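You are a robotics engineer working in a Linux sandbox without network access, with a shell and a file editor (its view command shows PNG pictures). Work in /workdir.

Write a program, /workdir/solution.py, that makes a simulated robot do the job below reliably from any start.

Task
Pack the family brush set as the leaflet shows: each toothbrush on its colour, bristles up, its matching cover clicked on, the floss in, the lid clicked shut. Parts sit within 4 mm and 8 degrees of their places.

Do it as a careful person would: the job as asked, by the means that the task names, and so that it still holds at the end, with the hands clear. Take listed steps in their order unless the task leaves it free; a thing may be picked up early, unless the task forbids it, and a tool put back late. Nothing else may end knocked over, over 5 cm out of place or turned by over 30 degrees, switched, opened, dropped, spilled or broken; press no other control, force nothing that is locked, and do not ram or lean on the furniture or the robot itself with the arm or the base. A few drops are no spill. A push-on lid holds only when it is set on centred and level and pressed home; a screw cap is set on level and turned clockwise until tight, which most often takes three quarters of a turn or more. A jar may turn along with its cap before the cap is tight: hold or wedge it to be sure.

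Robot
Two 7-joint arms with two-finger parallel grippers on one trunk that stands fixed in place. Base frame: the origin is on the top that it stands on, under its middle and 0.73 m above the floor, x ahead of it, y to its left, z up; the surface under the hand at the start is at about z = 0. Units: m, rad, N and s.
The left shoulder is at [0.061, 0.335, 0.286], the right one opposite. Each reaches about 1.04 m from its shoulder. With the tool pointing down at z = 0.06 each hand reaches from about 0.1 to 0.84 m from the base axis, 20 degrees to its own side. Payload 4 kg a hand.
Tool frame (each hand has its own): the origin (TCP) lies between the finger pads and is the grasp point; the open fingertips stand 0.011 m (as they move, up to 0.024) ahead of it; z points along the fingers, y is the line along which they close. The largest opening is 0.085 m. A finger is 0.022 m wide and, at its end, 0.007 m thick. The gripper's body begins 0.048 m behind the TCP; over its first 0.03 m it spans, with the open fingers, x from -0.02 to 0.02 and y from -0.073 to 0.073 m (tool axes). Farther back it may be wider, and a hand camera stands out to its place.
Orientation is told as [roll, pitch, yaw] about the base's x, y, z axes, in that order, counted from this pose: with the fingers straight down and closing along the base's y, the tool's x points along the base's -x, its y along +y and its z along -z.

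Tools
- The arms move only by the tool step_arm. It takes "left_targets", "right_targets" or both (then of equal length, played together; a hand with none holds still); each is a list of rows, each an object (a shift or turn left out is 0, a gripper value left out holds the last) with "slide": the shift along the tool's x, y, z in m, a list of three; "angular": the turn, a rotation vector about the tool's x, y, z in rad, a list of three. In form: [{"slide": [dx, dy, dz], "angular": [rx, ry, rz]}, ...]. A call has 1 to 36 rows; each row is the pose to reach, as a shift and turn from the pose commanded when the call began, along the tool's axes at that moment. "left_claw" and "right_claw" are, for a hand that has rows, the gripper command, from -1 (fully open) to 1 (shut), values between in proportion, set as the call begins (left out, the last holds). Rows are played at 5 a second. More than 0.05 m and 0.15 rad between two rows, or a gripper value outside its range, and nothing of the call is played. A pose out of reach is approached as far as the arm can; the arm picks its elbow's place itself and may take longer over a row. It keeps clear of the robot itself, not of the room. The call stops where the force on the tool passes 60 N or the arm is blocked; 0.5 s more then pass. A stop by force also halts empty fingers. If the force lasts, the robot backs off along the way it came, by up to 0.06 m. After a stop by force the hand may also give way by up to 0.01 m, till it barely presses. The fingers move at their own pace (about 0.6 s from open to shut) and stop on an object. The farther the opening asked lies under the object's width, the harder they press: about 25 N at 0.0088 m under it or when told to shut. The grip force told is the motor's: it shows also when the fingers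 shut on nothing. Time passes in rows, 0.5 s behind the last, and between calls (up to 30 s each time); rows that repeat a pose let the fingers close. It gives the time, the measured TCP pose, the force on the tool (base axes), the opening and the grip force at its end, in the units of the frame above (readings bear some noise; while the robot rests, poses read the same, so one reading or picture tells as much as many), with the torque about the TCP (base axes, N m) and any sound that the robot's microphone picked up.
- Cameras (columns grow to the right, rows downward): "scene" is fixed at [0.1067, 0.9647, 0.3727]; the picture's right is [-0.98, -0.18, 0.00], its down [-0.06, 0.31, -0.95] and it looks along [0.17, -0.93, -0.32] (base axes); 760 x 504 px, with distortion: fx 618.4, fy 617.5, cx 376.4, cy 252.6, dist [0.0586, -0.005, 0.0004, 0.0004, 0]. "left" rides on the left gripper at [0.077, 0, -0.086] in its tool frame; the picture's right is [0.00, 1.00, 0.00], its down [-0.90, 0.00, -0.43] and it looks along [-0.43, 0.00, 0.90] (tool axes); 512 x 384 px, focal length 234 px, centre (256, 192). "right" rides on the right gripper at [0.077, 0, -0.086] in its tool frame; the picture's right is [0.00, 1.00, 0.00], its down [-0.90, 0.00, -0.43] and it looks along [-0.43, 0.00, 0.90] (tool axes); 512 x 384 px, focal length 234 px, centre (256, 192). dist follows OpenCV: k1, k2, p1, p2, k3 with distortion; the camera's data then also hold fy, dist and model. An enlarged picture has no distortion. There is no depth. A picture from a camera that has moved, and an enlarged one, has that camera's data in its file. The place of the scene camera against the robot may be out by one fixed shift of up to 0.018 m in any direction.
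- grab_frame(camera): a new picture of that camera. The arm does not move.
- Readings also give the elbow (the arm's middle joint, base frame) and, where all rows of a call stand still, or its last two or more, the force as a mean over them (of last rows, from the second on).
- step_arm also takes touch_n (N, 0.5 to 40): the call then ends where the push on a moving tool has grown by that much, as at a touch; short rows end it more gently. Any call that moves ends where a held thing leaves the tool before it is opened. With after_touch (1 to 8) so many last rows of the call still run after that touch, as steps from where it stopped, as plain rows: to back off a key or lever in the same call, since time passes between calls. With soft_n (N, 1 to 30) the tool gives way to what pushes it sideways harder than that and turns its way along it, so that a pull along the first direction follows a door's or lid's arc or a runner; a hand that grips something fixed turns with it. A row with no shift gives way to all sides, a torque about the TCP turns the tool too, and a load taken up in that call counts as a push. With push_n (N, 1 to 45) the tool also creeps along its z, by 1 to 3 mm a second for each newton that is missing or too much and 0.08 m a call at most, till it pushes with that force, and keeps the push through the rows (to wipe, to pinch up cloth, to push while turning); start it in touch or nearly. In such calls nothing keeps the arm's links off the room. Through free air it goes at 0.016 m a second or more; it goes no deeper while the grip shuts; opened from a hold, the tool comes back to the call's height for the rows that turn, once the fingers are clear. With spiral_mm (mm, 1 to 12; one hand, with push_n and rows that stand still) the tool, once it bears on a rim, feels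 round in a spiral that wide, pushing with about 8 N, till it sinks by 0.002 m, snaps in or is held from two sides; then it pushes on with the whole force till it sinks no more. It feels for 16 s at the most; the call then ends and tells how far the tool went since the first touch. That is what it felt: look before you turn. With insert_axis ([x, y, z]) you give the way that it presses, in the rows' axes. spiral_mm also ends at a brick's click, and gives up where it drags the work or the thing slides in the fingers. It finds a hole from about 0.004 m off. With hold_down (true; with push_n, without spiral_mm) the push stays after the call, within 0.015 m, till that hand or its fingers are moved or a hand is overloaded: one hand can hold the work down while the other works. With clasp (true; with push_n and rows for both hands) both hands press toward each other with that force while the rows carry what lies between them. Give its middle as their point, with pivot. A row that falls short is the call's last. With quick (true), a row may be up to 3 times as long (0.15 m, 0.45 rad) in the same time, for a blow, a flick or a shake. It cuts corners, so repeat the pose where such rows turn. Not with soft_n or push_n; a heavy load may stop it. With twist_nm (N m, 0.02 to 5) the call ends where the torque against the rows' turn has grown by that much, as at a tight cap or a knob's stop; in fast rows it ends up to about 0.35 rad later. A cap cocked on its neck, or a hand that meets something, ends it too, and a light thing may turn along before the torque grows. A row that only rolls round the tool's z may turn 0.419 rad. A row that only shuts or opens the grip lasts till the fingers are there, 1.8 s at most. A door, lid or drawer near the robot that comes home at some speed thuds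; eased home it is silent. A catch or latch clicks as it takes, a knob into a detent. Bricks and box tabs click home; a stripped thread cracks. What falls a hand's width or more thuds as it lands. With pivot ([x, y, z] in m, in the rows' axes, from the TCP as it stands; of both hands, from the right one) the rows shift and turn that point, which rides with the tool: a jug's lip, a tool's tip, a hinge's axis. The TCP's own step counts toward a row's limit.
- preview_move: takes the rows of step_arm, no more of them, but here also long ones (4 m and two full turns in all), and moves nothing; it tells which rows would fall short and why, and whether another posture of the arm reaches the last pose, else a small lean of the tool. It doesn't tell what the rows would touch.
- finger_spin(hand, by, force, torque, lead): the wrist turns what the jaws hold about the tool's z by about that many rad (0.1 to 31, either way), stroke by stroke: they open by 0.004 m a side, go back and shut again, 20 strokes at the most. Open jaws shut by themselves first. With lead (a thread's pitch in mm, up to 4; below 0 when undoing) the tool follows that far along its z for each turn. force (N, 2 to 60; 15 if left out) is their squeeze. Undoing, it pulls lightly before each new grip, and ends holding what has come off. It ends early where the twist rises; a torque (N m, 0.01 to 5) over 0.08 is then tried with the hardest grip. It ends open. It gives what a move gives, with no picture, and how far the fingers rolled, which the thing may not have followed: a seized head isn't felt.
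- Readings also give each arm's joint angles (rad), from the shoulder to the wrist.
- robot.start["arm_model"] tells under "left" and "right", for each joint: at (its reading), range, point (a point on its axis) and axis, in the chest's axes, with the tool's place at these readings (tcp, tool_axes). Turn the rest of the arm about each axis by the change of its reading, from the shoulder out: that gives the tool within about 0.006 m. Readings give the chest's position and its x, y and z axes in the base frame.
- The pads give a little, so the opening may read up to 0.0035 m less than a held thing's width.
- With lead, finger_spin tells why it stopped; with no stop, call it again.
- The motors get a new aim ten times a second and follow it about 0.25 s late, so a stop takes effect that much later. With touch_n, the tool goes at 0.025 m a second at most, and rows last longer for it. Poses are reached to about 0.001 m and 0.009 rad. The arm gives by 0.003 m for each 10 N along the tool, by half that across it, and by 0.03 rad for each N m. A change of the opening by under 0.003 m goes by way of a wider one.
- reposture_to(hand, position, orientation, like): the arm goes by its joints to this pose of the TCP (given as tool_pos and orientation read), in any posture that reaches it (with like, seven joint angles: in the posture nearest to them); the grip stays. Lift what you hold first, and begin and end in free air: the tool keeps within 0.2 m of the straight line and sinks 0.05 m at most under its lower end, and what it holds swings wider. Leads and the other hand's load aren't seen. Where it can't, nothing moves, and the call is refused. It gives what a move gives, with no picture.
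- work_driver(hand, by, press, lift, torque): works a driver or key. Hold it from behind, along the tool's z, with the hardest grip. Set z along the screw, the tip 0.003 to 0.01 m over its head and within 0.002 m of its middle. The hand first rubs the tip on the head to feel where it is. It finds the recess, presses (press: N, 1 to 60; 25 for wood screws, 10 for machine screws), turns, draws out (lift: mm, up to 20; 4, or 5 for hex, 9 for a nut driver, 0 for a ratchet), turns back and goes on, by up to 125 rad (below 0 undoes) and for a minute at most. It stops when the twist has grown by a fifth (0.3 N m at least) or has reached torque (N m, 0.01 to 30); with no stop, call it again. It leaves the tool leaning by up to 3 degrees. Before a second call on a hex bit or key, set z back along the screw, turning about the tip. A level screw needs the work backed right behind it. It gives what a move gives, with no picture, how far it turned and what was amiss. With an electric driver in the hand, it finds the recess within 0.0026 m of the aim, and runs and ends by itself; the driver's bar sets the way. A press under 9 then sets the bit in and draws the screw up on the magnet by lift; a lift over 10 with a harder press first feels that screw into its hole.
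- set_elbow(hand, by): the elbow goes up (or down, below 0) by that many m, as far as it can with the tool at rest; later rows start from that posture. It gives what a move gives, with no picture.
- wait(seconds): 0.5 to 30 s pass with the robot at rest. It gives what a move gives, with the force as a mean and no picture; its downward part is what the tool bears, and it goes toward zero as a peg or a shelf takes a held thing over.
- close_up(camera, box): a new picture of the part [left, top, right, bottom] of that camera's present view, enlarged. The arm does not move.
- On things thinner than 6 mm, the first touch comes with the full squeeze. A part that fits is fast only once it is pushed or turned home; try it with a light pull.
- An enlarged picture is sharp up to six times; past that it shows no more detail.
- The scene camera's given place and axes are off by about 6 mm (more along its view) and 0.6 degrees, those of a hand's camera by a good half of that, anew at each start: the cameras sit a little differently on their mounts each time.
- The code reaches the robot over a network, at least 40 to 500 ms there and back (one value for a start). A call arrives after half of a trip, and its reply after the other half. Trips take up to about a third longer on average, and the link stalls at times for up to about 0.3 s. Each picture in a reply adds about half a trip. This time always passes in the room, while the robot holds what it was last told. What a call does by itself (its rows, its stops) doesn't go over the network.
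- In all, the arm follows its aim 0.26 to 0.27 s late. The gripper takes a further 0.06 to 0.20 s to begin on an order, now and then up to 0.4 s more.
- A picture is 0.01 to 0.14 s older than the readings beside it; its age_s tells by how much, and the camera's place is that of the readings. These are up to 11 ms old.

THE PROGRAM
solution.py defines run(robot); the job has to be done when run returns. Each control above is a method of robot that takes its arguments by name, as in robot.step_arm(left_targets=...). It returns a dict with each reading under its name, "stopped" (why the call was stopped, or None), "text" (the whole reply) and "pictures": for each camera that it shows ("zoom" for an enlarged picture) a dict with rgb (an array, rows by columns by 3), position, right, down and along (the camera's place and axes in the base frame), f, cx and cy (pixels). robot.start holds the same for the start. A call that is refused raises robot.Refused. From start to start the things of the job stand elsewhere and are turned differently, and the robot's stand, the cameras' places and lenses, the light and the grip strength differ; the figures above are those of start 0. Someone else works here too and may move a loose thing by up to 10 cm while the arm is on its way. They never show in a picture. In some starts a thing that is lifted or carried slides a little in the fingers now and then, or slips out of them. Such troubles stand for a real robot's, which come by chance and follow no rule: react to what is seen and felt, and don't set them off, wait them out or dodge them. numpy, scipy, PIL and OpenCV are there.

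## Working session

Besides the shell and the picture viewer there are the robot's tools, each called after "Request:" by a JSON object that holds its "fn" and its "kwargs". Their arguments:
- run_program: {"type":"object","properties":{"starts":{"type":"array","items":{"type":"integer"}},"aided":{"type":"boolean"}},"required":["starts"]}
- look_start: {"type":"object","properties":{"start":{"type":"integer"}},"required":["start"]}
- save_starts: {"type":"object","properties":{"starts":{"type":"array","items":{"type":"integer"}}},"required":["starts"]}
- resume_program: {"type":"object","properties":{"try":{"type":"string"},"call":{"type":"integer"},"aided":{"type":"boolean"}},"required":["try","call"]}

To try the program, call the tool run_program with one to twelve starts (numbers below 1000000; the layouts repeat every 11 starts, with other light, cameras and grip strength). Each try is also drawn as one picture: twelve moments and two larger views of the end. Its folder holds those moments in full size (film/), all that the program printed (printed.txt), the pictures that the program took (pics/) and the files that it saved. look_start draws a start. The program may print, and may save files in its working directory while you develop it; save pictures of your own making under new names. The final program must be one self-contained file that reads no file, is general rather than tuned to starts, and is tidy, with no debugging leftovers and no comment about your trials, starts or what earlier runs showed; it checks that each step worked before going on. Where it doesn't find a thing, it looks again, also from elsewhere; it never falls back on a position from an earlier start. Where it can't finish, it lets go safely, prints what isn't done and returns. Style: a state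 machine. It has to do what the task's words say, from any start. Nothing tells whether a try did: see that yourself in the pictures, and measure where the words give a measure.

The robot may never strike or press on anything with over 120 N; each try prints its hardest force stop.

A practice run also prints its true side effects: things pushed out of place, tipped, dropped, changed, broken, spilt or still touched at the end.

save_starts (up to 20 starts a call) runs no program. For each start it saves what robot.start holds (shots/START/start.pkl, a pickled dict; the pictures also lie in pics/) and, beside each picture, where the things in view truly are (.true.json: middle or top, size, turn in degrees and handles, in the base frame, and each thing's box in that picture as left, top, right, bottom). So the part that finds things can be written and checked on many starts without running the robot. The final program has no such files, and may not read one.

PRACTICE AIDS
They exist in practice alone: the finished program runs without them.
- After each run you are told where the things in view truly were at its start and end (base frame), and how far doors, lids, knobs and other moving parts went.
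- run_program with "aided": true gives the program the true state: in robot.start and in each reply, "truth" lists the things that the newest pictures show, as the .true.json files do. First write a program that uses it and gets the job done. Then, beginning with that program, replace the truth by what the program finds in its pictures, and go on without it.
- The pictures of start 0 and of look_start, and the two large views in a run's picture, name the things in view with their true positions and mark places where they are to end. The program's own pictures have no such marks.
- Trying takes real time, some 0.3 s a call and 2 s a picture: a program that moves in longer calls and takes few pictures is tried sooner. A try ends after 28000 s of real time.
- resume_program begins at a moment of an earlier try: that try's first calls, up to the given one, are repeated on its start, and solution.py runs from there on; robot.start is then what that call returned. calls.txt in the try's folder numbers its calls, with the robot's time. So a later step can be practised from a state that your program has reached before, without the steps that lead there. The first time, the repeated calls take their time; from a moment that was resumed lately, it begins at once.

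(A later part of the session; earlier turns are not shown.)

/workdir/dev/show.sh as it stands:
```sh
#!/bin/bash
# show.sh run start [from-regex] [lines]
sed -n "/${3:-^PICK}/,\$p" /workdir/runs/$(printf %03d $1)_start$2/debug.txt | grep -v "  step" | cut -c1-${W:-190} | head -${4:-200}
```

```bash
cd /workdir && W=230 dev/show.sh 31 1 'PICK orange cover' 220 | grep -v "^      step" | cut -c1-230
```

```text
PICK orange cover call 354 t 435
   pick orange cover pics [67] [-0.   0.1 -0. ] rot [0.  0.  0.1] share 0.98/109 TRUE [428. 422.  17.] yaw 103.0 tilt 0 bias [ 1.   0.2 -0.2]
SEAT orange cover call 362 t 446
   look_at_brush orange brush pics [68] [ 0.3 -0.   0. ] rot [0. 0. 0.] share 0.97/145 
   in hand: chosen [-0.  -0.2 -0. ] rot [-0. -0.  0.] ['0.96', '0.98', '0.96', '0.96'] slid [ 0.  -0.2 -0.1] rot [-0.  -0.2  0. ] pic 69 est [249.7 117.5  57.3] yaw 90.0 tilt 0.2 TRUE [249. 118.  58.] yaw 90.0 tilt 1
   INJECTED no push
VERIFY orange cover call 372 t 459
   verify orange cover pics [70, 71, 72] seat[-1.   0.3  0.9] rot [ 0.   0.  -0.6] share 0.89/128 TRUE [248.  92.  29.] yaw 90.0 tilt 0
   verify orange brush pics [70, 71, 72] seat[-1.1 -0.  -0.6] rot [ 0.   0.  -0.1] share 0.96/243 TRUE [248. 169.  26.] yaw -90.0 tilt 0
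PRESS orange cover call 382 t 466
   plan left cost 0.0 grip [ 0.   0.  30.5] z [0.0, 0.0, -1.0] x [-1.0, 0.0, 0.0] w 0 open 0 to [248.4  90.5  27.8] yaw 89.8 tilt 0.0 (2 calls)
VERIFY orange cover call 399 t 485
   verify orange cover pics [73, 74, 75] seat[-0.3  1.   1.1] rot [ 0.  -0.  -1.4] share 0.82/127 TRUE [247.  93.  29.] yaw 89.0 tilt 0
   verify orange brush pics [73, 74, 75] seat[-0.5 -0.2 -0.1] rot [ 0.   0.  -0.7] share 0.94/250 TRUE [248. 169.  26.] yaw -91.0 tilt 0
   plan left cost 0.3 grip [ 0.   0.  25.3] z [0.0, 0.0, -1.0] x [-1.0, 0.0, 0.0] w 19 open 29 SEAT (2 calls)
PICK orange cover call 411 t 492
   pick orange cover pics [76] [ 0.5  0.2 -0. ] rot [0.  0.  0.8] share 1.00/63 TRUE [247.  93.  29.] yaw 89.0 tilt 0 bias [ 0.5 -0.3  0.2]
SEAT orange cover call 419 t 503
!! Could not put it in its place and press it home (orange cover): it has slipped
RECOVER orange cover call 421 t 504
VERIFY orange cover call 423 t 507
   verify orange brush pics [77, 78, 79] [249.4 183.9  32.3] yaw 89.6 tilt 0.0 share 0.50/568 TRUE [249. 192.  29.] yaw -90.0 tilt 2
SEARCH orange cover call 433 t 514
   examine orange cover pics [80, 81, 82] [251.3 124.7  18.6] yaw 0.1 tilt 89.9 share 0.45/171 TRUE [248. 115.  30.] yaw 90.0 tilt 2
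   examine orange cover pics [85, 86, 87] [248.8 113.8  29.8] yaw 89.9 tilt 0.0 share 0.80/267 TRUE [248. 115.  30.] yaw 90.0 tilt 2
SEARCH orange brush call 460 t 532
   examine orange brush pics [88, 89, 90] [249.4 190.4  30.1] yaw 89.6 tilt 2.4 share 0.95/489 TRUE [249. 192.  29.] yaw -90.0 tilt 2
   plan left cost 0.7 grip [ 1.4  0.  17.4] z [0.15, 0.0, -0.99] x [-0.99, 0.0, -0.15] w 12 open 28 SEAT (2 calls)
PICK orange brush call 472 t 539
   pick orange brush pics [91] [-0.2  0.3  0. ] rot [0. 0. 0.] share 0.97/116 TRUE [249. 192.  29.] yaw -90.0 tilt 2 bias [ 0.7 -0.3 -0. ]
SEAT orange brush call 480 t 553
   in hand: chosen [0. 0. 0.] rot [0. 0. 0.] ['0.32', '0.35', '0.35', '0.34'] slid [-0.9 -0.1 -0.6] rot [-0.  -0.2 -0.1] pic 92 est [249.1 167.7  55. ] yaw 89.8 tilt 0.3 TRUE [249. 169.  54.] yaw -90.0 tilt 1
!! Could not put it in its place and press it home (orange brush): it cannot be made out in the hand
RECOVER orange brush call 483 t 554
SET_ASIDE orange brush call 483 t 554
VERIFY orange brush call 488 t 562
SEARCH orange brush call 498 t 569
   examine orange brush pics [96, 97, 98] [248.  190.   29.7] yaw 89.5 tilt 3.5 share 0.95/452 TRUE [247. 191.  29.] yaw -90.0 tilt 2
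   plan left cost 1.1 grip [-8.6  0.  19.4] z [0.15, 0.0, -0.99] x [-0.99, 0.0, -0.15] w 12 open 28 SEAT (2 calls)
PICK orange brush call 510 t 575
   pick orange brush pics [99] [-0.5  0.1  0. ] rot [0.  0.  0.1] share 1.00/102 TRUE [247. 191.  29.] yaw -90.0 tilt 2 bias [ 0.7 -0.2  0.1]
SEAT orange brush call 518 t 589
   in hand: chosen [0. 0. 0.] rot [0. 0. 0.] ['0.39', '0.38', '0.39', '0.37'] slid [ 0.8 -0.1 -0.3] rot [-0.   0.5 -0.2] pic 100 est [249.1 167.6  55.9] yaw 89.9 tilt 0.2 TRUE [249. 170.  56.] yaw -90.0 tilt 2
!! Could not put it in its place and press it home (orange brush): it cannot be made out in the hand
RECOVER orange brush call 521 t 590
SET_ASIDE orange brush call 521 t 590
VERIFY orange brush call 526 t 597
SEARCH orange brush call 536 t 604
   examine orange brush pics [104, 105, 106] [249.  191.4  30.7] yaw 89.7 tilt 2.6 share 0.94/490 TRUE [248. 193.  29.] yaw -90.0 tilt 2
   plan right cost 0.9 grip [ 5.  0. 16.] z [0.0, 0.0, -1.0] x [1.0, -0.0, 0.0] w 12 open 28 SEAT (5 calls)
PICK orange brush call 551 t 622
   pick orange brush pics [107] [ 1.9  0.4 -0.1] rot [0.  0.  0.1] share 0.93/151 TRUE [248. 193.  29.] yaw -90.0 tilt 2 bias [0.4 0.8 0.3]
SEAT orange brush call 559 t 636
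   in hand: chosen [ 0.1  0.2 -0.1] rot [0.  0.  0.2] ['0.64', '0.65', '0.64', '0.64'] slid [0.7 0.2 0.5] rot [0.  3.3 0.2] pic 108 est [248.1 169.7  54.7] yaw 90.5 tilt 0.2 TRUE [248. 170.  54.] yaw -90.0 tilt 0
VERIFY orange brush call 574 t 652
   verify orange brush pics [109, 110, 111] seat[-1.4  0.1 -0.3] rot [ 0.  -0.  -0.2] share 0.81/335 TRUE [248. 168.  26.] yaw -90.0 tilt 0
   plan right cost 0.0 grip [ 0.   0.  25.3] z [0.0, 0.0, -1.0] x [1.0, -0.0, 0.0] w 19 open 35 SEAT (2 calls)
PICK orange cover call 586 t 659
   pick orange cover pics [112] [-5.4  0.7  0. ] rot [-0.  0. -1.] share 0.53/81 TRUE [248.  92.  29.] yaw 90.0 tilt 0 bias [-0.2  0.4  0.3]
!! Could not take it (orange cover): it is no longer where it was
RECOVER orange cover call 589 t 662
SEARCH orange cover call 591 t 665
   examine orange cover pics [113, 114, 115] seat[-0.9  0.6  1.3] rot [ 0.  -0.  -0.2] share 0.86/171 TRUE [248.  92.  29.] yaw 90.0 tilt 0
PRESS orange cover call 601 t 671
   plan right cost 0.0 grip [ 0.   0.  30.5] z [0.0, 0.0, -1.0] x [1.0, -0.0, 0.0] w 0 open 0 to [248.   91.5  27.6] yaw 89.8 tilt 0.0 (2 calls)
VERIFY orange cover call 621 t 692
   verify orange cover pics [116, 117, 118] seat[-3.7  1.1  0.3] rot [ 0.  -0.   0.1] share 0.92/97 TRUE [247.  90.  29.] yaw 90.0 tilt 0
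   verify orange brush pics [116, 117, 118] seat[-3.4  0.5 -0. ] rot [ 0.   0.  -0.2] share 0.87/321 TRUE [248. 166.  26.] yaw -90.0 tilt 0
SEARCH orange brush call 631 t 699
   examine orange brush pics [119, 120, 121] seat[-3.5  0.6 -0.4] rot [ 0.  -0.  -0.1] share 0.90/343 TRUE [248. 166.  26.] yaw -90.0 tilt 0
   plan right cost 1.2 grip [ 5.  0. 20.] z [0.0, 0.0, -1.0] x [1.0, -0.0, 0.0] w 12 open 28 SEAT (2 calls)
PICK orange brush call 643 t 706
   pick orange brush pics [122] [0.4 0.  0. ] rot [ 0. -0. -0.] share 0.87/104 TRUE [248. 166.  26.] yaw -90.0 tilt 0 bias [-0.3  0.4  0.3]
SEAT orange brush call 651 t 718
   in hand: chosen [ 0.2  0.2 -0. ] rot [0.  0.  0.1] ['0.61', '0.64', '0.64', '0.67'] slid [ 0.6  0.2 -2.3] rot [ 0.  -2.1  0.1] pic 123 est [248.4 169.6  55.1] yaw 90.3 tilt 0.2 TRUE [248. 169.  55.] yaw -90.0 tilt 0
VERIFY orange brush call 667 t 737
   verify orange brush pics [124, 125, 126] seat[ 0.  -0.8 -0.4] rot [ 0.   0.  -0.2] share 0.86/315 TRUE [249. 170.  26.] yaw -90.0 tilt 0
   plan right cost 0.3 grip [ 0.   0.  25.3] z [0.0, 0.0, -1.0] x [1.0, -0.0, 0.0] w 19 open 29 SEAT (2 calls)
PICK orange cover call 679 t 743
   pick orange cover pics [127] [ 3.6 -1.4  0. ] rot [ 0.   0.  -0.3] share 0.92/64 TRUE [249.  93.  29.] yaw 90.0 tilt 0 bias [0.2 0.2 0. ]
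SEAT orange cover call 687 t 753
   look_at_brush orange brush pics [128] [ 0.8  1.7 -0. ] rot [-0. -0. -0.] share 0.23/135 
!! Could not put it in its place and press it home (orange cover): its brush is not where it was
RECOVER orange cover call 690 t 754
SET_ASIDE orange cover call 690 t 754
VERIFY orange cover call 695 t 762
   verify orange cover pics [129, 130, 131] seat[-0.9  1.1  0. ] rot [ 0.  -0.  -0.7] share 0.93/91 TRUE [247.  92.  29.] yaw 89.0 tilt 0
   verify orange brush pics [129, 130, 131] seat[-0.5 -0.1 -0.6] rot [ 0.   0.  -0.6] share 0.89/321 TRUE [248. 169.  26.] yaw -91.0 tilt 0
PRESS orange cover call 705 t 768
   plan left cost 0.3 grip [ 0.   0.  30.5] z [0.0, 0.0, -1.0] x [1.0, -0.0, 0.0] w 0 open 0 to [247.6  92.4  27.6] yaw 89.4 tilt 0.0 (4 calls)
   unwind left [-0.456, 0.265, 0.848, 1.592, -0.199, 1.368, 0.232] [-1.075, 0.225, 0.045, 1.559, -0.01, 1.356, 0.026] 4
VERIFY orange cover call 728 t 803
   verify orange cover pics [132, 133, 134] seat[0.8 2.2 0.5] rot [ 0.   0.  -1.2] share 0.94/97 TRUE [246.  94.  29.] yaw 89.0 tilt 0
   verify orange brush pics [132, 133, 134] seat[ 0.5  0.5 -0.5] rot [ 0.  0. -1.] share 0.89/320 TRUE [248. 171.  26.] yaw -91.0 tilt 0
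   plan left cost 0.3 grip [ 0.   0.  25.3] z [0.0, 0.0, -1.0] x [1.0, -0.0, 0.0] w 19 open 29 SEAT (2 calls)
PICK orange cover call 740 t 810
   pick orange cover pics [135] [-0.  -0.3  0. ] rot [0.  0.  0.3] share 1.00/69 TRUE [246.  94.  29.] yaw 89.0 tilt 0 bias [-1.3  0.8 -0.1]
SEAT orange cover call 748 t 820
   look_at_brush orange brush pics [136] [ 1.1  1.9 -0. ] rot [ 0. -0.  0.] share 0.22/136 
!! Could not put it in its place and press it home (orange cover): its brush is not where it was
RECOVER orange cover call 751 t 821
SET_ASIDE orange cover call 751 t 821
VERIFY orange cover call 756 t 828
   verify orange cover pics [137, 138, 139] seat[0.1 2.1 0.2] rot [ 0. -0. -1.] share 0.96/93 TRUE [246.  93.  29.] yaw 89.0 tilt 0
   verify orange brush pics [137, 138, 139] seat[ 0.6  0.5 -0.2] rot [ 0.  0. -1.] share 0.92/322 TRUE [248. 170.  26.] yaw -91.0 tilt 0
FINISH orange cover call 766 t 834
!! Not packed: orange cover, green cover, pink cover, blue cover, floss, lid.
calls 770 pics 140 clock 841.4 real 990
```

```bash
cd /workdir && cat dev/show.sh; sed -n '/PICK lid/,$p' runs/031_start5/debug.txt | cut -c1-200
```

```text
#!/bin/bash
# show.sh run start [from-regex] [lines]
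sed -n "/${3:-^PICK}/,\$p" /workdir/runs/$(printf %03d $1)_start$2/debug.txt | grep -v "  step" | cut -c1-${W:-190} | head -${4:-200}
PICK lid call 675 t 773
   pick lid pics [114] [0.2 0.  0. ] rot [ 0.  0. -0.] share 1.00/130 TRUE [ 360. -220.   32.] yaw -85.0 tilt 0 bias [-0.2  0.3  0.3]
      step feel [ 360.  -220.5   65.1]
      step 681 [ 359.8 -220.6   64.1] F [ 1.3 -0.3  0.5] w 32.5  
      step 682 [ 360.3 -220.1   64.3] F [0.6 0.3 1.2] w 15.8  
SEAT lid call 683 t 785
   in hand: chosen [ 0.1 -0.1 -0.1] rot [-0.   0.1 -0. ] ['0.94', '0.97', '0.97', '0.97'] slid [ 0.7 -0.  -1.1] rot [-0.  -0.7 -0. ] pic 115 est [274.7  68.3  79.1] yaw -90.1 tilt 0.5 TRUE [275.  68. 
   INJECTED no push
      step feel [275.2  69.6  67.6]
      step 691 [275.1  69.1  69.8] F [-0.1  0.1 -0.3] w 15.8 stopped in row 15 (right hand) 
      step 692 [275.1  69.   69.7] F [-0.2  0.1 -0.1] w 19.9  
SEARCH lid call 693 t 801
   examine lid pics [116, 117, 118] seat[ 0.9 -0.2  2.3] rot [-0.   0.   0.2] share 0.96/335 TRUE [275.  69.  37.] yaw 90.0 tilt 0
PRESS lid call 704 t 809
   plan right cost 0.0 grip [ 0.   0.  30.6] z [0.0, 0.0, -1.0] x [1.0, -0.0, 0.0] w 0 open 0 to [275.1  69.4  48.9] yaw 90.0 tilt 0.0 (2 calls)
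      step feel [275.2  70.   80.2]
      step 711 [275.5  70.6  82.3] F [ 0.2 -0.8  1. ] w 0.0 stopped in row 10 (right hand) snap
SEARCH lid call 712 t 818
   examine lid pics [119, 120, 121] seat[-0.6  0.1  2.4] rot [ 0.  -0.   0.2] share 0.96/340 TRUE [275.  69.  37.] yaw 90.0 tilt 0
FINISH lid call 722 t 823
   unwind left [-0.386, 0.298, 0.974, 1.574, -0.248, 1.4, 0.284] [-1.086, 0.227, 0.028, 1.557, -0.005, 1.356, 0.017] 4
!! The set is packed and the lid has clicked shut.
calls 730 pics 122 clock 836.8 real 1009
```

```bash
cd /workdir && sed -n '/PICK orange cover/,$p' runs/031_start1/debug.txt | cut -c1-170 | head -90
```

```text
PICK orange cover call 354 t 435
   pick orange cover pics [67] [-0.   0.1 -0. ] rot [0.  0.  0.1] share 0.98/109 TRUE [428. 422.  17.] yaw 103.0 tilt 0 bias [ 1.   0.2 -0.2]
      step feel [428.6 421.9  42.1]
      step 360 [429.4 421.2  41. ] F [ 0.8 -1.  -0.8] w 35.4  
      step 361 [429.3 421.2  41. ] F [ 0.1  0.3 -0.4] w 18.9  
SEAT orange cover call 362 t 446
   look_at_brush orange brush pics [68] [ 0.3 -0.   0. ] rot [0. 0. 0.] share 0.97/145 
   in hand: chosen [-0.  -0.2 -0. ] rot [-0. -0.  0.] ['0.96', '0.98', '0.96', '0.96'] slid [ 0.  -0.2 -0.1] rot [-0.  -0.2  0. ] pic 69 est [249.7 117.5  57.3] yaw 90.0 
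   INJECTED no push
      step feel [247.6  90.6  52.9]
      step 370 [247.7  90.8  53.1] F [ 0.2 -0.9  0.8] w 18.9 stopped in row 9 (left hand):  
      step 371 [247.7  90.9  53. ] F [-0.1 -0.1  0.3] w 23.1  snap
VERIFY orange cover call 372 t 459
   verify orange cover pics [70, 71, 72] seat[-1.   0.3  0.9] rot [ 0.   0.  -0.6] share 0.89/128 TRUE [248.  92.  29.] yaw 90.0 tilt 0
   verify orange brush pics [70, 71, 72] seat[-1.1 -0.  -0.6] rot [ 0.   0.  -0.1] share 0.96/243 TRUE [248. 169.  26.] yaw -90.0 tilt 0
PRESS orange cover call 382 t 466
   plan left cost 0.0 grip [ 0.   0.  30.5] z [0.0, 0.0, -1.0] x [-1.0, 0.0, 0.0] w 0 open 0 to [248.4  90.5  27.8] yaw 89.8 tilt 0.0 (2 calls)
      step feel [247.3  90.6  58.7]
      step 389 [248.4  89.4  59.6] F [ 0.5 -0.2  1.8] w 0.0  
      step 390 [248.5  89.4  59.5] F [ 0.2 -1.   3.2] w 0.0  
      step 391 [248.6  89.3  59.4] F [-0.5  1.   5.8] w 0.0  
      step 392 [248.9  89.   59.1] F [-0.8  1.  10.4] w 0.0  
      step 393 [248.9  89.   59.1] F [-0.1 -0.4 14. ] w 0.0  
      step 394 [248.8  88.9  59. ] F [ 0.7  0.7 16.3] w 0.0  
      step 395 [248.9  88.8  58.9] F [-0.3  0.9 19.8] w 0.0  
      step 396 [249.   88.7  58.8] F [-0.9  1.  21.2] w 0.0  
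      step 397 [247.6  89.7  59.6] F [1.3 0.3 2.6] w 0.0  
      step 398 [247.1  89.9  60.4] F [ 0.7 -0.3 -0.8] w 0.0  
VERIFY orange cover call 399 t 485
   verify orange cover pics [73, 74, 75] seat[-0.3  1.   1.1] rot [ 0.  -0.  -1.4] share 0.82/127 TRUE [247.  93.  29.] yaw 89.0 tilt 0
   verify orange brush pics [73, 74, 75] seat[-0.5 -0.2 -0.1] rot [ 0.   0.  -0.7] share 0.94/250 TRUE [248. 169.  26.] yaw -91.0 tilt 0
   plan left cost 0.3 grip [ 0.   0.  25.3] z [0.0, 0.0, -1.0] x [-1.0, 0.0, 0.0] w 19 open 29 SEAT (2 calls)
PICK orange cover call 411 t 492
   pick orange cover pics [76] [ 0.5  0.2 -0. ] rot [0.  0.  0.8] share 1.00/63 TRUE [247.  93.  29.] yaw 89.0 tilt 0 bias [ 0.5 -0.3  0.2]
      step feel [247.1  92.3  54.4]
      step 417 [246.8  92.1  54.9] F [ 0.3  0.1 -0.4] w 28.5  
      step 418 [246.8  92.2  55. ] F [-0.3  0.4  0.4] w 19.2  
SEAT orange cover call 419 t 503
!! Could not put it in its place and press it home (orange cover): it has slipped
RECOVER orange cover call 421 t 504
      step 422 [247.5 116.9  83.4] F [ 0.1 -0.5 -0.3] w 4.1  
VERIFY orange cover call 423 t 507
   verify orange brush pics [77, 78, 79] [249.4 183.9  32.3] yaw 89.6 tilt 0.0 share 0.50/568 TRUE [249. 192.  29.] yaw -90.0 tilt 2
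SEARCH orange cover call 433 t 514
   examine orange cover pics [80, 81, 82] [251.3 124.7  18.6] yaw 0.1 tilt 89.9 share 0.45/171 TRUE [248. 115.  30.] yaw 90.0 tilt 2
   examine orange cover pics [85, 86, 87] [248.8 113.8  29.8] yaw 89.9 tilt 0.0 share 0.80/267 TRUE [248. 115.  30.] yaw 90.0 tilt 2
SEARCH orange brush call 460 t 532
   examine orange brush pics [88, 89, 90] [249.4 190.4  30.1] yaw 89.6 tilt 2.4 share 0.95/489 TRUE [249. 192.  29.] yaw -90.0 tilt 2
   plan left cost 0.7 grip [ 1.4  0.  17.4] z [0.15, 0.0, -0.99] x [-0.99, 0.0, -0.15] w 12 open 28 SEAT (2 calls)
PICK orange brush call 472 t 539
   pick orange brush pics [91] [-0.2  0.3  0. ] rot [0. 0. 0.] share 0.97/116 TRUE [249. 192.  29.] yaw -90.0 tilt 2 bias [ 0.7 -0.3 -0. ]
      step feel [248.9 191.6  47.6]
      step 478 [248.5 192.6  47.3] F [-0.4  0.4  0.6] w 27.6  
      step 479 [248.5 192.7  47.6] F [ 0.1 -0.4  1.5] w 12.1  
SEAT orange brush call 480 t 553
   in hand: chosen [0. 0. 0.] rot [0. 0. 0.] ['0.32', '0.35', '0.35', '0.34'] slid [-0.9 -0.1 -0.6] rot [-0.  -0.2 -0.1] pic 92 est [249.1 167.7  55. ] yaw 89.8 tilt 0.3 
!! Could not put it in its place and press it home (orange brush): it cannot be made out in the hand
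RECOVER orange brush call 483 t 554
SET_ASIDE orange brush call 483 t 554
      step feel [248.7 191.6  47.5]
      step 486 [247.6 192.3  48.3] F [-0.2 -0.6  0.1] w 12.1  
      step 487 [247.6 192.2  48.3] F [-0.1 -0.3 -1.3] w 16.1  
VERIFY orange brush call 488 t 562
SEARCH orange brush call 498 t 569
   examine orange brush pics [96, 97, 98] [248.  190.   29.7] yaw 89.5 tilt 3.5 share 0.95/452 TRUE [247. 191.  29.] yaw -90.0 tilt 2
   plan left cost 1.1 grip [-8.6  0.  19.4] z [0.15, 0.0, -0.99] x [-0.99, 0.0, -0.15] w 12 open 28 SEAT (2 calls)
PICK orange brush call 510 t 575
   pick orange brush pics [99] [-0.5  0.1  0. ] rot [0.  0.  0.1] share 1.00/102 TRUE [247. 191.  29.] yaw -90.0 tilt 2 bias [ 0.7 -0.2  0.1]
      step feel [248.3 180.6  48.7]
      step 516 [247.9 180.   48.8] F [-0.4 -0.2 -0.7] w 28.2  
      step 517 [248.5 179.3  49.1] F [-0.2  0.  -0.2] w 11.7  
SEAT orange brush call 518 t 589
   in hand: chosen [0. 0. 0.] rot [0. 0. 0.] ['0.39', '0.38', '0.39', '0.37'] slid [ 0.8 -0.1 -0.3] rot [-0.   0.5 -0.2] pic 100 est [249.1 167.6  55.9] yaw 89.9 tilt 0.2
!! Could not put it in its place and press it home (orange brush): it cannot be made out in the hand
RECOVER orange brush call 521 t 590
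SET_ASIDE orange brush call 521 t 590
      step feel [248.4 180.8  48.6]
      step 524 [248.2 181.7  49.3] F [ 0.9 -0.1 -0.2] w 11.7  
      step 525 [248.4 181.5  49.4] F [-0.2 -0.2 -0.5] w 15.8  
VERIFY orange brush call 526 t 597
SEARCH orange brush call 536 t 604
   examine orange brush pics [104, 105, 106] [249.  191.4  30.7] yaw 89.7 tilt 2.6 share 0.94/490 TRUE [248. 193.  29.] yaw -90.0 tilt 2
   plan right cost 0.9 grip [ 5.  0. 16.] z [0.0, 0.0, -1.0] x [1.0, -0.0, 0.0] w 12 open 28 SEAT (5 calls)
PICK orange brush call 551 t 622
   pick orange brush pics [107] [ 1.9  0.4 -0.1] rot [0.  0.  0.1] share 0.93/151 TRUE [248. 193.  29.] yaw -90.0 tilt 2 bias [0.4 0.8 0.3]
      step feel [247.9 197.2  47.3]
      step 557 [247.8 197.2  47.5] F [0.3 1.1 0.8] w 28.1  
      step 558 [247.6 197.   47.6] F [0. 0. 0.] w 12.0  
SEAT orange brush call 559 t 636
   in hand: chosen [ 0.1  0.2 -0.1] rot [0.  0.  0.2] ['0.64', '0.65', '0.64', '0.64'] slid [0.7 0.2 0.5] rot [0.  3.3 0.2] pic 108 est [248.1 169.7  54.7] yaw 90.5 tilt 
```

```bash
cd /workdir && sed -n '/PICK orange cover/,/PICK lid/p' runs/031_start5/debug.txt | cut -c1-170 | head -190; ls runs/031_start5; tail -30 runs/031_start5/printed.txt
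```

```text
PICK orange cover call 345 t 406
   unwind left [-0.517, 0.257, 0.764, 1.569, -0.175, 1.388, 0.201] [-1.094, 0.232, 0.023, 1.55, -0.005, 1.367, 0.023] 4
   pick orange cover pics [68] [ 0.2  0.  -0. ] rot [ 0. -0. -0.] share 1.00/112 TRUE [466. 192.  11.] yaw -65.0 tilt 36 bias [-0.8  0.8 -0.5]
      step feel [472.  194.5  30.7]
      step 356 [471.6 195.   30.7] F [ 1.  -0.7  0.7] w 52.4  
      step 357 [471.5 194.6  30.9] F [ 0.3  0.  -0.5] w 36.2  
SET_ASIDE orange cover call 358 t 425
      step feel [409.2  -4.2  36.7]
      step 363 [409.6  -4.1  36.6] F [ 0.  -0.1  0.6] w 36.2  
      step 364 [409.5  -4.1  36.6] F [ 0.6  0.2 -0.1] w 40.3  
SEARCH orange cover call 365 t 442
   examine orange cover pics [69, 70, 71] [409.4  -9.8  17. ] yaw -0.0 tilt 0.0 share 0.95/347 TRUE [409. -10.  17.] yaw 180.0 tilt 0
   plan left cost 0.0 grip [ 0.   0.  25.3] z [0.0, 0.0, -1.0] x [-1.0, 0.0, 0.0] w 19 open 35 SEAT (2 calls)
PICK orange cover call 378 t 450
   pick orange cover pics [72] [-0.2 -0.3 -0. ] rot [ 0.   0.  -0.1] share 0.98/108 TRUE [409. -10.  17.] yaw 180.0 tilt 0 bias [-0.7  0.3 -0.1]
      step feel [408.6 -10.3  42.3]
      step 385 [408.1 -10.1  42.8] F [-0.3  0.   0.2] w 35.1  
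      step 386 [408.3 -10.1  42.7] F [-0.8  0.3 -0.1] w 19.5  
SEAT orange cover call 387 t 466
   look_at_brush orange brush pics [73] [ 0.7 -0.7  0. ] rot [-0.  0.  0.] share 0.97/147 
   in hand: chosen [-0.6 -0.  -0.2] rot [ 0. -0. -0.] ['0.92', '0.94', '0.98', '0.96'] slid [-0.4 -0.1 -0.5] rot [-0.  -1.4 -0. ] pic 74 est [245.9  19.   57.3] yaw 89.9 
   INJECTED no push
      step feel [247.4  -6.8  54.9]
      step 395 [247.7  -6.1  55.6] F [0.2 0.5 0.8] w 19.5  
      step 396 [247.7  -6.1  55.6] F [0.4 0.5 0.3] w 23.0  
VERIFY orange cover call 397 t 479
   verify orange cover pics [75, 76, 77] seat[0.9 0.1 1.2] rot [ 0.  -0.  -0.4] share 0.93/151 TRUE [248.  -6.  29.] yaw -90.0 tilt 0
   verify orange brush pics [75, 76, 77] seat[ 0.5  0.2 -0.7] rot [ 0.  -0.  -0.3] share 0.95/288 TRUE [248.  70.  26.] yaw -90.0 tilt 0
PRESS orange cover call 407 t 485
   plan left cost 0.0 grip [ 0.   0.  30.5] z [0.0, 0.0, -1.0] x [-1.0, 0.0, 0.0] w 0 open 0 to [247.6  -6.5  27.9] yaw 89.6 tilt 0.0 (2 calls)
      step feel [247.1  -7.1  58.8]
      step 414 [248.   -6.9  59.7] F [-0.4  0.9  1.5] w 0.0 stopped in row 10 (left hand): 
      step 415 [248.1  -7.   59.6] F [-0.4  0.5  2.6] w 0.0  
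      step 416 [248.   -7.   59.4] F [-0.8 -0.8  4.5] w 0.0  
      step 417 [248.1  -7.   59.2] F [-0.3 -0.7  5.7] w 0.0  
      step 418 [248.2  -7.3  59.2] F [ 0.6  0.2 10.2] w 0.0  
      step 419 [248.   -7.4  58. ] F [-0.9 -0.1  9.1] w 0.0  snap
      step 420 [247.9  -7.3  58.3] F [ 0.4 -0.5  3.3] w 0.0  
      step 421 [247.5  -6.3  58.5] F [-0.7  0.2 -0.5] w 0.0  
VERIFY orange cover call 422 t 502
   verify covered orange brush pics [78, 79, 80] seat[1.3 0.3 0.4] rot [ 0.   0.  -0.2] share 0.94/444 TRUE [248.  71.  26.] yaw -90.0 tilt 0
   plan left cost 0.0 grip [ 0.   0.  25.3] z [0.0, 0.0, -1.0] x [-1.0, 0.0, 0.0] w 19 open 35 SEAT (2 calls)
PICK green cover call 434 t 509
   pick green cover pics [81] [-0.  -0.5 -0. ] rot [0.  0.  0.2] share 0.97/110 TRUE [334. 209.  17.] yaw -13.0 tilt 0 bias [-0.3 -0.9 -0.1]
      step feel [334.6 208.8  42. ]
      step 440 [335.  208.9  41.8] F [0.2 0.4 0.6] w 35.6  
      step 441 [334.8 208.8  42.1] F [0.3 0.8 0. ] w 19.4  
SEAT green cover call 442 t 520
   look_at_brush green brush pics [82] [-0.1 -0.3  0. ] rot [-0.  0. -0.] share 0.99/141 
   in hand: chosen [ 0.3 -0.2  0.1] rot [-0.  0.  0.] ['0.98', '0.96', '0.96', '0.94'] slid [ 0.4 -0.2  0.1] rot [ 0.  -0.5  0. ] pic 83 est [277.8  17.5  57.3] yaw 90.4 
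      step feel [277.5  -9.   54.3]
      step 450 [278.1  -8.7  54.6] F [ 0.6 -0.3  0.8] w 18.7  
      step 451 [277.8  -9.   54. ] F [-0.4  0.2  3.2] w 18.7  
      step 452 [277.9  -9.3  53.9] F [-0.6  0.7  5.8] w 18.7  
      step 453 [278.   -9.3  53.8] F [-0.8  0.4  6.8] w 18.7  
      step 454 [278.1  -9.4  53.6] F [0.  0.1 8.7] w 18.7  
      step 455 [278.3  -9.2  52.8] F [0.  0.9 8.8] w 18.7  snap
      step 456 [278.5  -8.4  52.8] F [ 1.1 -0.2  3.1] w 18.7  
      step 457 [278.   -7.3  53. ] F [0.5 0.1 0.3] w 18.7  
      step steer [277.5  -9.   53.7]
      step 458 [277.9  -9.1  52.8] F [ 0.3 -0.6  0.6] w 18.7  
      step 459 [277.9  -9.   52.8] F [-0.1 -0.1  0. ] w 22.6  
VERIFY green cover call 460 t 540
   verify covered green brush pics [84, 85, 86] seat[-1.4  0.6 -0.2] rot [0.  0.  0.2] share 0.95/447 TRUE [277.  68.  26.] yaw -90.0 tilt 0
      preview 473 ['right_targets'] (row 32: the arm would meet the robot's body; short by 0.028 m and 0.087 rad; no clear posture reaches the last pose fro
      preview 474 ['right_targets'] (row 34: the arm would meet the robot's body; short by 0.025 m and 0.0 rad; no clear posture reaches the last pose from 
      preview 475 ['right_targets'] (row 32: the arm would meet the robot's body; short by 0.022 m and 0.0 rad; no clear posture reaches the last pose from 
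      preview 476 ['right_targets'] (row 32: the arm would meet the robot's body; short by 0.018 m and 0.0 rad; no clear posture reaches the last pose from 
      preview 477 ['right_targets'] (row 32: the arm would meet the robot's body; short by 0.01 m and 0.035 rad; no clear posture reaches the last pose from
      preview 478 ['right_targets'] (row 34: the arm would meet the robot's body; short by 0.007 m and 0.0 rad; no clear posture reaches the last pose from 
      preview 479 ['right_targets'] (row 32: the arm would meet the robot's body; short by 0.007 m and 0.0 rad; no clear posture reaches the last pose from 
      preview 480 ['right_targets'] (row 32: the arm would meet the robot's body; short by 0.006 m and 0.0 rad; no clear posture reaches the last pose from 
      preview 481 ['right_targets'] (row 31: the arm would meet the other arm; short by 0.012 m and 0.035 rad; no clear posture reaches the last pose from h
      preview 482 ['right_targets'] (row 33: the arm would meet the other arm; short by 0.005 m and 0.0 rad; no clear posture reaches the last pose from her
      preview 483 ['right_targets'] (row 35: the arm would meet the robot's body; short by 0.016 m and 0.0 rad; no clear posture reaches the last pose from 
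      preview 484 ['right_targets'] (row 36: the arm would meet the robot's body; short by 0.008 m and 0.0 rad; no clear posture reaches the last pose from 
      preview 485 ['right_targets'] (row 35: the arm would meet the robot's body; short by 0.016 m and 0.0 rad; no clear posture reaches the last pose from 
      preview 486 ['right_targets'] (row 35: the arm would meet the robot's body; short by 0.019 m and 0.0 rad; no clear posture reaches the last pose from 
      preview 487 ['right_targets'] (row 31: the arm would meet the other arm; short by 0.015 m and 0.0 rad; no clear posture reaches the last pose from her
      preview 488 ['right_targets'] (row 31: the arm would meet the other arm; short by 0.007 m and 0.0 rad; no clear posture reaches the last pose from her
      preview 489 ['right_targets'] (row 31: the arm would meet the other arm; short by 0.018 m and 0.017 rad; another posture of the arm reaches the last p
      preview 490 ['right_targets'] (row 32: the arm would meet the other arm; short by 0.01 m and 0.0 rad; another posture of the arm reaches the last pose
   plan right cost 2.1 grip [ 6.  -0.  22.3] z [-0.5, 0.0, -0.87] x [0.87, -0.0, -0.5] w 19 open 35 to [410.  -10.7  17.1] yaw 90.0 tilt 0.0 (22 calls)
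PICK pink cover call 492 t 552
   pick pink cover pics [87] [-0.1  0.3 -0. ] rot [-0. -0.  0.] share 0.94/98 TRUE [181. 354.  17.] yaw -69.0 tilt 0 bias [ 0.1 -0.1  0.3]
      step feel [183.3 348.   38.9]
      step 498 [183.5 347.8  39.1] F [-0.2 -0.6 -0.3] w 35.2  
      step 499 [184.4 348.5  39.8] F [-0.3 -0.1  1.4] w 18.9  
SET_ASIDE pink cover call 500 t 574
      step feel [410.1  -4.8  40.6]
      step 503 [410.7  -4.3  43.6] F [-1.4  0.   0.6] w 18.9 stopped in row 10 (right hand) 
      step 504 [411.   -4.5  43.7] F [-0.3  0.2 -0.4] w 23.2  
SEARCH pink cover call 505 t 586
   examine pink cover pics [88, 89, 90] [410.5 -13.   16.3] yaw 90.4 tilt 0.0 share 0.99/347 TRUE [411. -12.  17.] yaw 90.0 tilt 0
   plan right cost 0.0 grip [ 0.   0.  25.3] z [0.0, 0.0, -1.0] x [-1.0, 0.0, 0.0] w 19 open 35 SEAT (2 calls)
PICK pink cover call 517 t 592
   pick pink cover pics [91] [ 0.1 -0.1 -0. ] rot [ 0.  0. -0.] share 0.98/110 TRUE [411. -12.  17.] yaw 90.0 tilt 0 bias [-0.1  0.2  0.4]
      step feel [410.9 -12.9  42.1]
      step 523 [411.3 -12.3  42.5] F [-0.5  0.  -0.5] w 35.6  
      step 524 [411.3 -12.5  42.5] F [ 0.  -0.1  0.3] w 18.7  
SEAT pink cover call 525 t 606
   look_at_brush pink brush pics [92] [-0.3  0.2  0. ] rot [0. 0. 0.] share 0.95/132 
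   in hand: chosen [ 0.3 -0.   0. ] rot [0. 0. 0.] ['0.96', '0.94', '0.95', '0.95'] slid [ 0.7  0.  -0.4] rot [-0.   0.3  0. ] pic 93 est [306.6 -33.6  56.9] yaw -90.0 ti
   INJECTED no push
      step feel [307.5  -8.5  53.8]
      step 534 [307.4  -9.   54.7] F [0.9 0.4 0.5] w 18.7 stopped in row 9 (right hand): 
      step 535 [306.9  -8.2  54.3] F [-0.2  0.7  0.5] w 22.5  
VERIFY pink cover call 536 t 622
   verify pink cover pics [94, 95, 96] seat[ 1.5 -1.4  1.7] rot [-0.   0.  -0.9] share 0.86/97 TRUE [307.  -9.  29.] yaw -90.0 tilt 0
   verify pink brush pics [94, 95, 96] seat[-1.3  0.6 -0. ] rot [-0.  -0.  -0.5] share 0.91/328 TRUE [307.  68.  26.] yaw -91.0 tilt 0
PRESS pink cover call 547 t 630
   plan right cost 0.0 grip [ 0.   0.  30.5] z [0.0, 0.0, -1.0] x [1.0, -0.0, 0.0] w 0 open 0 to [306.4  -9.2  27.2] yaw 89.4 tilt 0.0 (2 calls)
      step feel [306.8  -8.9  58.4]
      step 554 [307.2  -8.6  59.4] F [-0.3 -0.3  1.2] w 0.0  
      step 555 [307.3  -8.5  59.2] F [-0.9 -0.9  4.5] w 0.0  
      step 556 [307.6  -8.3  59. ] F [-1.  -0.7  7.2] w 0.0  
      step 557 [307.5  -8.1  59. ] F [-0.1 -0.1  6.7] w 0.0  
      step 558 [307.7  -8.2  58.1] F [-0.4 -0.3  9. ] w 0.0  snap
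      step 559 [307.   -8.5  58.5] F [ 1.  -0.6  0.2] w 0.0  
VERIFY pink cover call 560 t 644
   verify covered pink brush pics [97, 98, 99] seat[-1.8  0.8  0.4] rot [ 0.  -0.  -0.8] share 0.91/428 TRUE [307.  68.  26.] yaw -91.0 tilt 0
   plan left cost 0.3 grip [ 0.   0.  25.3] z [0.0, 0.0, -1.0] x [-1.0, 0.0, 0.0] w 19 open 35 SEAT (4 calls)
PICK blue cover call 574 t 659
   pick blue cover pics [100] [ 0.6  0.9 -0. ] rot [ 0.  0. -0.] share 0.96/111 TRUE [ 187. -120.   17.] yaw 5.0 tilt 0 bias [-0.9  0.7  0.1]
      step feel [ 186.4 -120.5   42.1]
      step 582 [ 187.1 -120.3   42.8] F [0.2 1.1 0.2] w 35.0  
      step 583 [ 187.2 -120.3   43. ] F [-0.4 -0.1  0.2] w 19.3  
SEAT blue cover call 584 t 677
   look_at_brush blue brush pics [101] [ 0.7 -0.7  0. ] rot [-0.  0. -0.] share 0.99/143 
   in hand: chosen [ 0.5 -0.1  0.2] rot [ 0.  0. -0.] ['0.91', '0.96', '0.92', '0.92'] slid [ 0.4 -0.1  0.4] rot [ 0.   0.3 -0. ] pic 102 est [337.5  17.6  58.8] yaw 89.8
   INJECTED no push
      step feel [338.1  -8.3  54.7]
      step 593 [338.1  -8.6  55.2] F [-1.1  0.1  0.5] w 19.3  
      step 594 [338.1  -8.6  55.2] F [0.4 0.3 0.1] w 23.0  
VERIFY blue cover call 595 t 692
   verify blue cover pics [103, 104, 105] seat[-1.5 -0.1  0.8] rot [ 0.  -0.  -0.4] share 0.99/160 TRUE [338.  -9.  29.] yaw 90.0 tilt 0
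   verify blue brush pics [103, 104, 105] seat[-1.5  0.1 -1. ] rot [ 0.  -0.   0.4] share 0.95/298 TRUE [338.  68.  26.] yaw -90.0 tilt 0
   verify covered pink brush pics [103, 104, 105] seat[-2.2  0.8 -0.4] rot [ 0.   0.  -0.7] share 0.96/444 TRUE [307.  68.  26.] yaw -91.0 tilt 0
PRESS blue cover call 605 t 698
   plan left cost 0.0 grip [ 0.   0.  30.5] z [0.0, 0.0, -1.0] x [-1.0, 0.0, 0.0] w 0 open 0 to [338.5  -8.6  27.9] yaw 90.3 tilt 0.0 (2 calls)
      step feel [338.   -9.5  59.2]
      step 612 [338.7  -9.5  59.8] F [-0.1 -0.2  0. ] w 0.0  
      step 613 [339.1 -10.   59.5] F [-0.7  0.5  1.9] w 0.0  
      step 614 [339.2 -10.   59.4] F [ 0.  -1.4  3.8] w 0.0  
      step 615 [339.1  -9.7  59.3] F [ 0.3 -0.1  6.3] w 0.0  
      step 616 [339.4  -9.8  59.2] F [-0.1  0.6  8.1] w 0.0  
      step 617 [339.1 -10.1  58.2] F [ 0.  -0.3  9. ] w 0.0  snap
      step 618 [338.7  -9.3  58.4] F [-0.1 -0.9  2.9] w 0.0  
      step 619 [338.6  -9.1  58.5] F [0.2 1.3 1.6] w 0.0  
      step 620 [337.8  -8.4  58.8] F [ 0.2 -0.6  0. ] w 0.0  
VERIFY blue cover call 621 t 715
   verify covered blue brush pics [106, 107, 108] seat[0.  0.9 0. ] rot [0.  0.  0.1] share 0.98/460 TRUE [337.  69.  26.] yaw -90.0 tilt 0
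   verify covered pink brush pics [106, 107, 108] seat[-2.   0.7  0.4] rot [ 0.  -0.  -0.7] share 0.95/462 TRUE [307.  68.  26.] yaw -91.0 tilt 0
   plan right cost 1.5 grip [-0.   3.1 22.9] z [0.0, -0.15, -0.99] x [-0.0, 0.99, -0.15] w 48 open 64 SEAT (4 calls)
PICK floss call 635 t 728
   unwind right [-0.565, 0.258, 0.71, 1.571, -0.169, 1.377, 0.182] [-1.087, 0.229, 0.028, 1.555, -0.005, 1.36, 0.005] 4
   pick floss pics [109] [ 0.   0.5 -0.1] rot [-0.  0.  0.] share 0.97/189 TRUE [161. 242.  17.] yaw -150.0 tilt 17 bias [0.3 0.5 0.4]
      step feel [156.1 239.   39.1]
      step 646 [156.8 239.1  39.2] F [-0.1  0.4  0.7] w 64.0  
      step 647 [157.  239.   38.9] F [0.4 0.  1.1] w 48.0  
SEAT floss call 648 t 749
   in hand: chosen [-0.  -0.7 -0.6] rot [1.6 0.  0.1] ['0.82', '0.88', '0.87', '0.88'] slid [-0.  -0.7 -0.6] rot [1.6 0.  0.1] pic 110 est [212.3  70.6  51.3] yaw -89.9 t
      step feel [218.5  69.6  46.3]
      step 655 [218.7  69.2  46.3] F [-0.6 -0.4  1.1] w 48.0  
      step 656 [218.8  69.2  46.2] F [ 0.1 -0.8  2.3] w 48.0  
      step 657 [218.7  69.4  46.1] F [ 0.1 -0.3  4.6] w 48.0  
      step 658 [218.7  69.6  45.9] F [-1.2 -1.1  5.4] w 48.0  
      step 659 [218.8  69.7  45.9] F [-1.3 -0.2  9.2] w 48.0  
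      step 660 [218.8  69.1  46.1] F [1.2 0.4 1.9] w 48.0  
      step 661 [218.8  69.1  46.3] F [-0.4 -0.2 -0.3] w 48.0  
      step 662 [218.8  69.   46.2] F [ 0.3 -0.3  0.3] w 52.0  
VERIFY floss call 663 t 767
   verify floss pics [111, 112, 113] seat[ 0.3  0.6 -0.2] rot [-0.   0.  -0.3] share 0.95/242 TRUE [214.  70.  23.] yaw -90.0 tilt 0
   plan right cost 0.0 grip [ 0.   0.  18.9] z [0.0, 0.0, -1.0] x [-1.0, 0.0, 0.0] w 16 open 32 SEAT (2 calls)
PICK lid call 675 t 773
calls.txt
debug.txt
film
film.png
log.pkl
pics
printed.txt
solution.py
The set is packed and the lid has clicked shut.
```

```bash
cd /workdir && for d in runs/0{26,28,29,30,31}_*; do [ -f $d/debug.txt ] || continue; echo "== $d"; tac $d/debug.txt | sed -n '1,/SEAT lid/p' | tac | grep -E "snap|click|examine lid|step feel" | cut -c1-150; done | head -150
```

```text
== runs/026_start0
      step feel [314.9 429.6  43. ]
      step feel [215.3 427.3  45.2]
      step feel [237.5 325.5  41.4]
      step feel [278.  162.7  40.8]
      step feel [365.1 433.3  42.2]
      step feel [336.6 313.5  46.1]
      step feel [308.  173.8  42.5]
      step feel [264.9 441.5  44.6]
      step feel [331.  247.6  56.1]
      step feel [322.6 272.5  55.8]
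      step feel [337.6 253.1  54. ]
      step feel [328.9 258.2  56.4]
      step feel [323.7 273.5  53.3]
      step feel [375.3  -9.8 273.4]
      step feel [337.9 174.7  42.1]
!! The set is packed and the lid has clicked shut.
== runs/026_start1
      step feel [315.2 430.1  43.3]
      step feel [214.6 427.1  45.2]
      step feel [225.  368.6  41.3]
      step feel [278.3 165.1  41.4]
      step feel [365.  433.6  41.7]
      step feel [310.8 203.3  51.6]
      step feel [308.7 166.8  43.8]
      step feel [264.7 440.7  43.8]
      step feel [338.5 210.6  50.6]
      step feel [338.3 153.1  51.3]
!! The set is packed and the lid has clicked shut.
== runs/026_start4
      step feel [314.8 333.7  42.3]
      step feel [289.5 221.   39.8]
      step feel [379.9  19.3 260.8]
      step feel [247.6  62.8  45.3]
      step feel [214.4 330.4  44. ]
      step feel [241.5 222.8  44.8]
      step feel [277.7  74.3  42.6]
      step feel [364.9 344.5  42.2]
      step feel [322.  122.7  52.4]
      step feel [379.7 -17.5 259.9]
      step feel [308.7  65.6  20.4]
      step feel [309.6  69.2  46.6]
      step feel [379.4  18.8 261. ]
      step feel [307.6  63.2  45.2]
      step feel [264.7 330.3  47.6]
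      step feel [296.5 211.4  44.4]
      step feel [337.8  73.5  39.8]
!! The set is packed and the lid has clicked shut.
== runs/026_start5
      step feel [314.9 333.6  41.7]
      step feel [295.3 246.6  49.7]
      step feel [248.   67.3  49.6]
      step feel [215.  330.9  43.8]
      step feel [364.8 333.2  41.8]
      step feel [344.4 277.9  44.1]
      step feel [307.7  74.   41.7]
      step feel [265.1 330.   42.9]
      step feel [290.5 240.5  46.4]
      step feel [338.9 -17.9 271.8]
      step feel [338.5 110.1  43.9]
!! The set is packed and the lid has clicked shut.
== runs/028_start23
      step feel [275.5 171.   70.1]
      step 802 [274.5 171.7  71.1] F [-2.  -2.7 18.3] w 16.1  snap
   examine lid pics [138, 139, 140] seat[ 0.7 -1.   0.7] rot [ 0.  0. -0.] share 0.92/264 TRUE [274. 169.  36.] yaw 90.0 tilt 0
!! The set is packed and the lid has clicked shut.
== runs/028_start26
   examine lid pics [45, 46, 47] [ 331.1 -206.1   46.2] yaw 103.7 tilt 0.0 share 1.00/430 TRUE [ 331. -205.   32.] yaw 104.0 tilt 0
      step feel [315.  334.   41.6]
      step feel [247.7  74.3  43.4]
      step feel [214.9 330.7  43.6]
      step feel [278.2  71.9  45.8]
      step feel [365.2 345.1  42. ]
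      step feel [308.   84.8  43.2]
      step feel [264.8 330.2  43.8]
      step feel [260.7 311.   43.9]
      step feel [337.8  83.3  44. ]
      step feel [428.2  72.9  42.5]
== runs/028_start27
      step feel [274.8  69.4  70.7]
      step 744 [274.5  69.5  70.2] F [-0.6 -1.4 15.1] w 16.4  snap
   examine lid pics [134, 135, 136] seat[ 0.6 -0.8  0.6] rot [-0.   0.  -0.2] share 0.96/239 TRUE [274.  69.  36.] yaw 90.0 tilt 0
!! The set is packed and the lid has clicked shut.
== runs/028_start28
      step feel [275.1 -32.6  69. ]
      step 865 [275.3 -32.4  68.5] F [-2.8 -1.  15.6] w 16.2  snap
   examine lid pics [159, 160, 161] seat[ 0.9 -0.5  0.1] rot [0.  0.  0.2] share 0.93/286 TRUE [275. -31.  36.] yaw 90.0 tilt 0
!! The set is packed and the lid has clicked shut.
== runs/028_start29
      step feel [225.4 116.2  70.2]
      step 703 [225.6 115.3  70.7] F [-0.7  0.3 15.2] w 15.8  snap
   examine lid pics [117, 118, 119] seat[-0.7  0.5  1.3] rot [-0.  0.  0.] share 0.99/346 TRUE [226. 121.  36.] yaw 90.0 tilt 0
!! The set is packed and the lid has clicked shut.
== runs/028_start30
      step feel [275.2  69.4  69.2]
      step 665 [274.8  68.9  69.3] F [ 0.4  2.  15.8] w 16.0  snap
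   examine lid pics [120, 121, 122] seat[0.5 1.  1.2] rot [-0.  0. -0.] share 0.99/265 TRUE [274.  71.  36.] yaw 90.0 tilt 0
!! The set is packed and the lid has clicked shut.
== runs/029_start26
      step feel [275.4  71.1  69.4]
      step 777 [275.6  71.2  70.7] F [ 0.   0.8 14.9] w 16.2  snap
   examine lid pics [138, 139, 140] seat[0.7 0.8 1.4] rot [-0.  0.  0.] share 1.00/260 TRUE [274.  71.  36.] yaw 90.0 tilt 0
!! The set is packed and the lid has clicked shut.
== runs/029_start31
   examine lid pics [44, 45, 46] [ 240.1 -113.4   46.3] yaw 165.0 tilt 0.0 share 1.00/430 TRUE [ 241. -113.   32.] yaw -15.0 tilt 0
      step feel [315.4 429.8  43.7]
      step feel [248.1 169.1  43.9]
      step feel [215.5 424.3  44.9]
      step feel [278.1 162.8  44.6]
      step feel [365.  433.6  41.2]
      step feel [308.1 174.   42.3]
      step feel [265.2 440.3  44.6]
      step feel [338.4 180.9  45.6]
      step feel [417.9 -81.5  41.4]
      step feel [248.6 117.5  55.7]
      step feel [248.2  91.3  54.4]
      step 390 [248.7  91.8  53.2] F [-0.4  1.  11.1] w 19.1  snap
      step feel [398.3 -14.2  42.1]
      step feel [278.3  92.4  53.1]
      step 428 [278.9  92.   52.4] F [ 0.5  1.3 12.3] w 19.2  snap
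      step feel [435.7 348.9  42.2]
      step feel [321.5 114.5  55.7]
      step feel [374.5   9.3  43.7]
      step feel [370.3  14.   36.9]
      step feel [376.2  23.1  37.1]
      step feel [367.2   7.5  37.3]
      step feel [369.9  21.2  38.2]
      step feel [369.9  13.7  41.8]
      step feel [305.8  92.1  52.7]
      step 596 [306.1  92.1  52.7] F [-0.3  1.2 10.7] w 18.9  snap
      step feel [389.3 308.1  41.8]
      step feel [382.8 216.7  46.1]
      step feel [338.   88.9  55. ]
      step feel [337.3  92.4  58.4]
      step 715 [337.2  91.8  58.2] F [0.2 0.2 9.9] w 0.2  snap
      step feel [108.  105.7  30.3]
== runs/029_start32
      step feel [274.9 169.9  69.8]
      step 881 [274.2 170.1  70.7] F [-1.6 -1.  14.7] w 16.1  snap
   examine lid pics [155, 156, 157] seat[ 0.6 -1.   0.8] rot [ 0.   0.  -0.1] share 0.97/284 TRUE [274. 169.  36.] yaw 90.0 tilt 0
!! The set is packed and the lid has clicked shut.
== runs/029_start33
      step feel [275.3 168.8  68.5]
      step 954 [275.9 168.7  69.4] F [-2.4 -2.1 12.9] w 16.3  snap
   examine lid pics [167, 168, 169] seat[0.3 0.5 0.8] rot [ 0.   0.  -0.1] share 0.97/337 TRUE [276. 170.  36.] yaw -90.0 tilt 0
!! The set is packed and the lid has clicked shut.
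== runs/029_start35
      step feel [275.3 -29.5  76.5]
      step 1019 [275.  -28.5  76.6] F [ 0.1 -1.7 16.7] w 16.1  snap
   examine lid pics [163, 164, 165] seat[ 0.7 -0.7  1.8] rot [-0.  -0.   0.2] share 0.99/265 TRUE [274. -31.  36.] yaw -90.0 tilt 0
```

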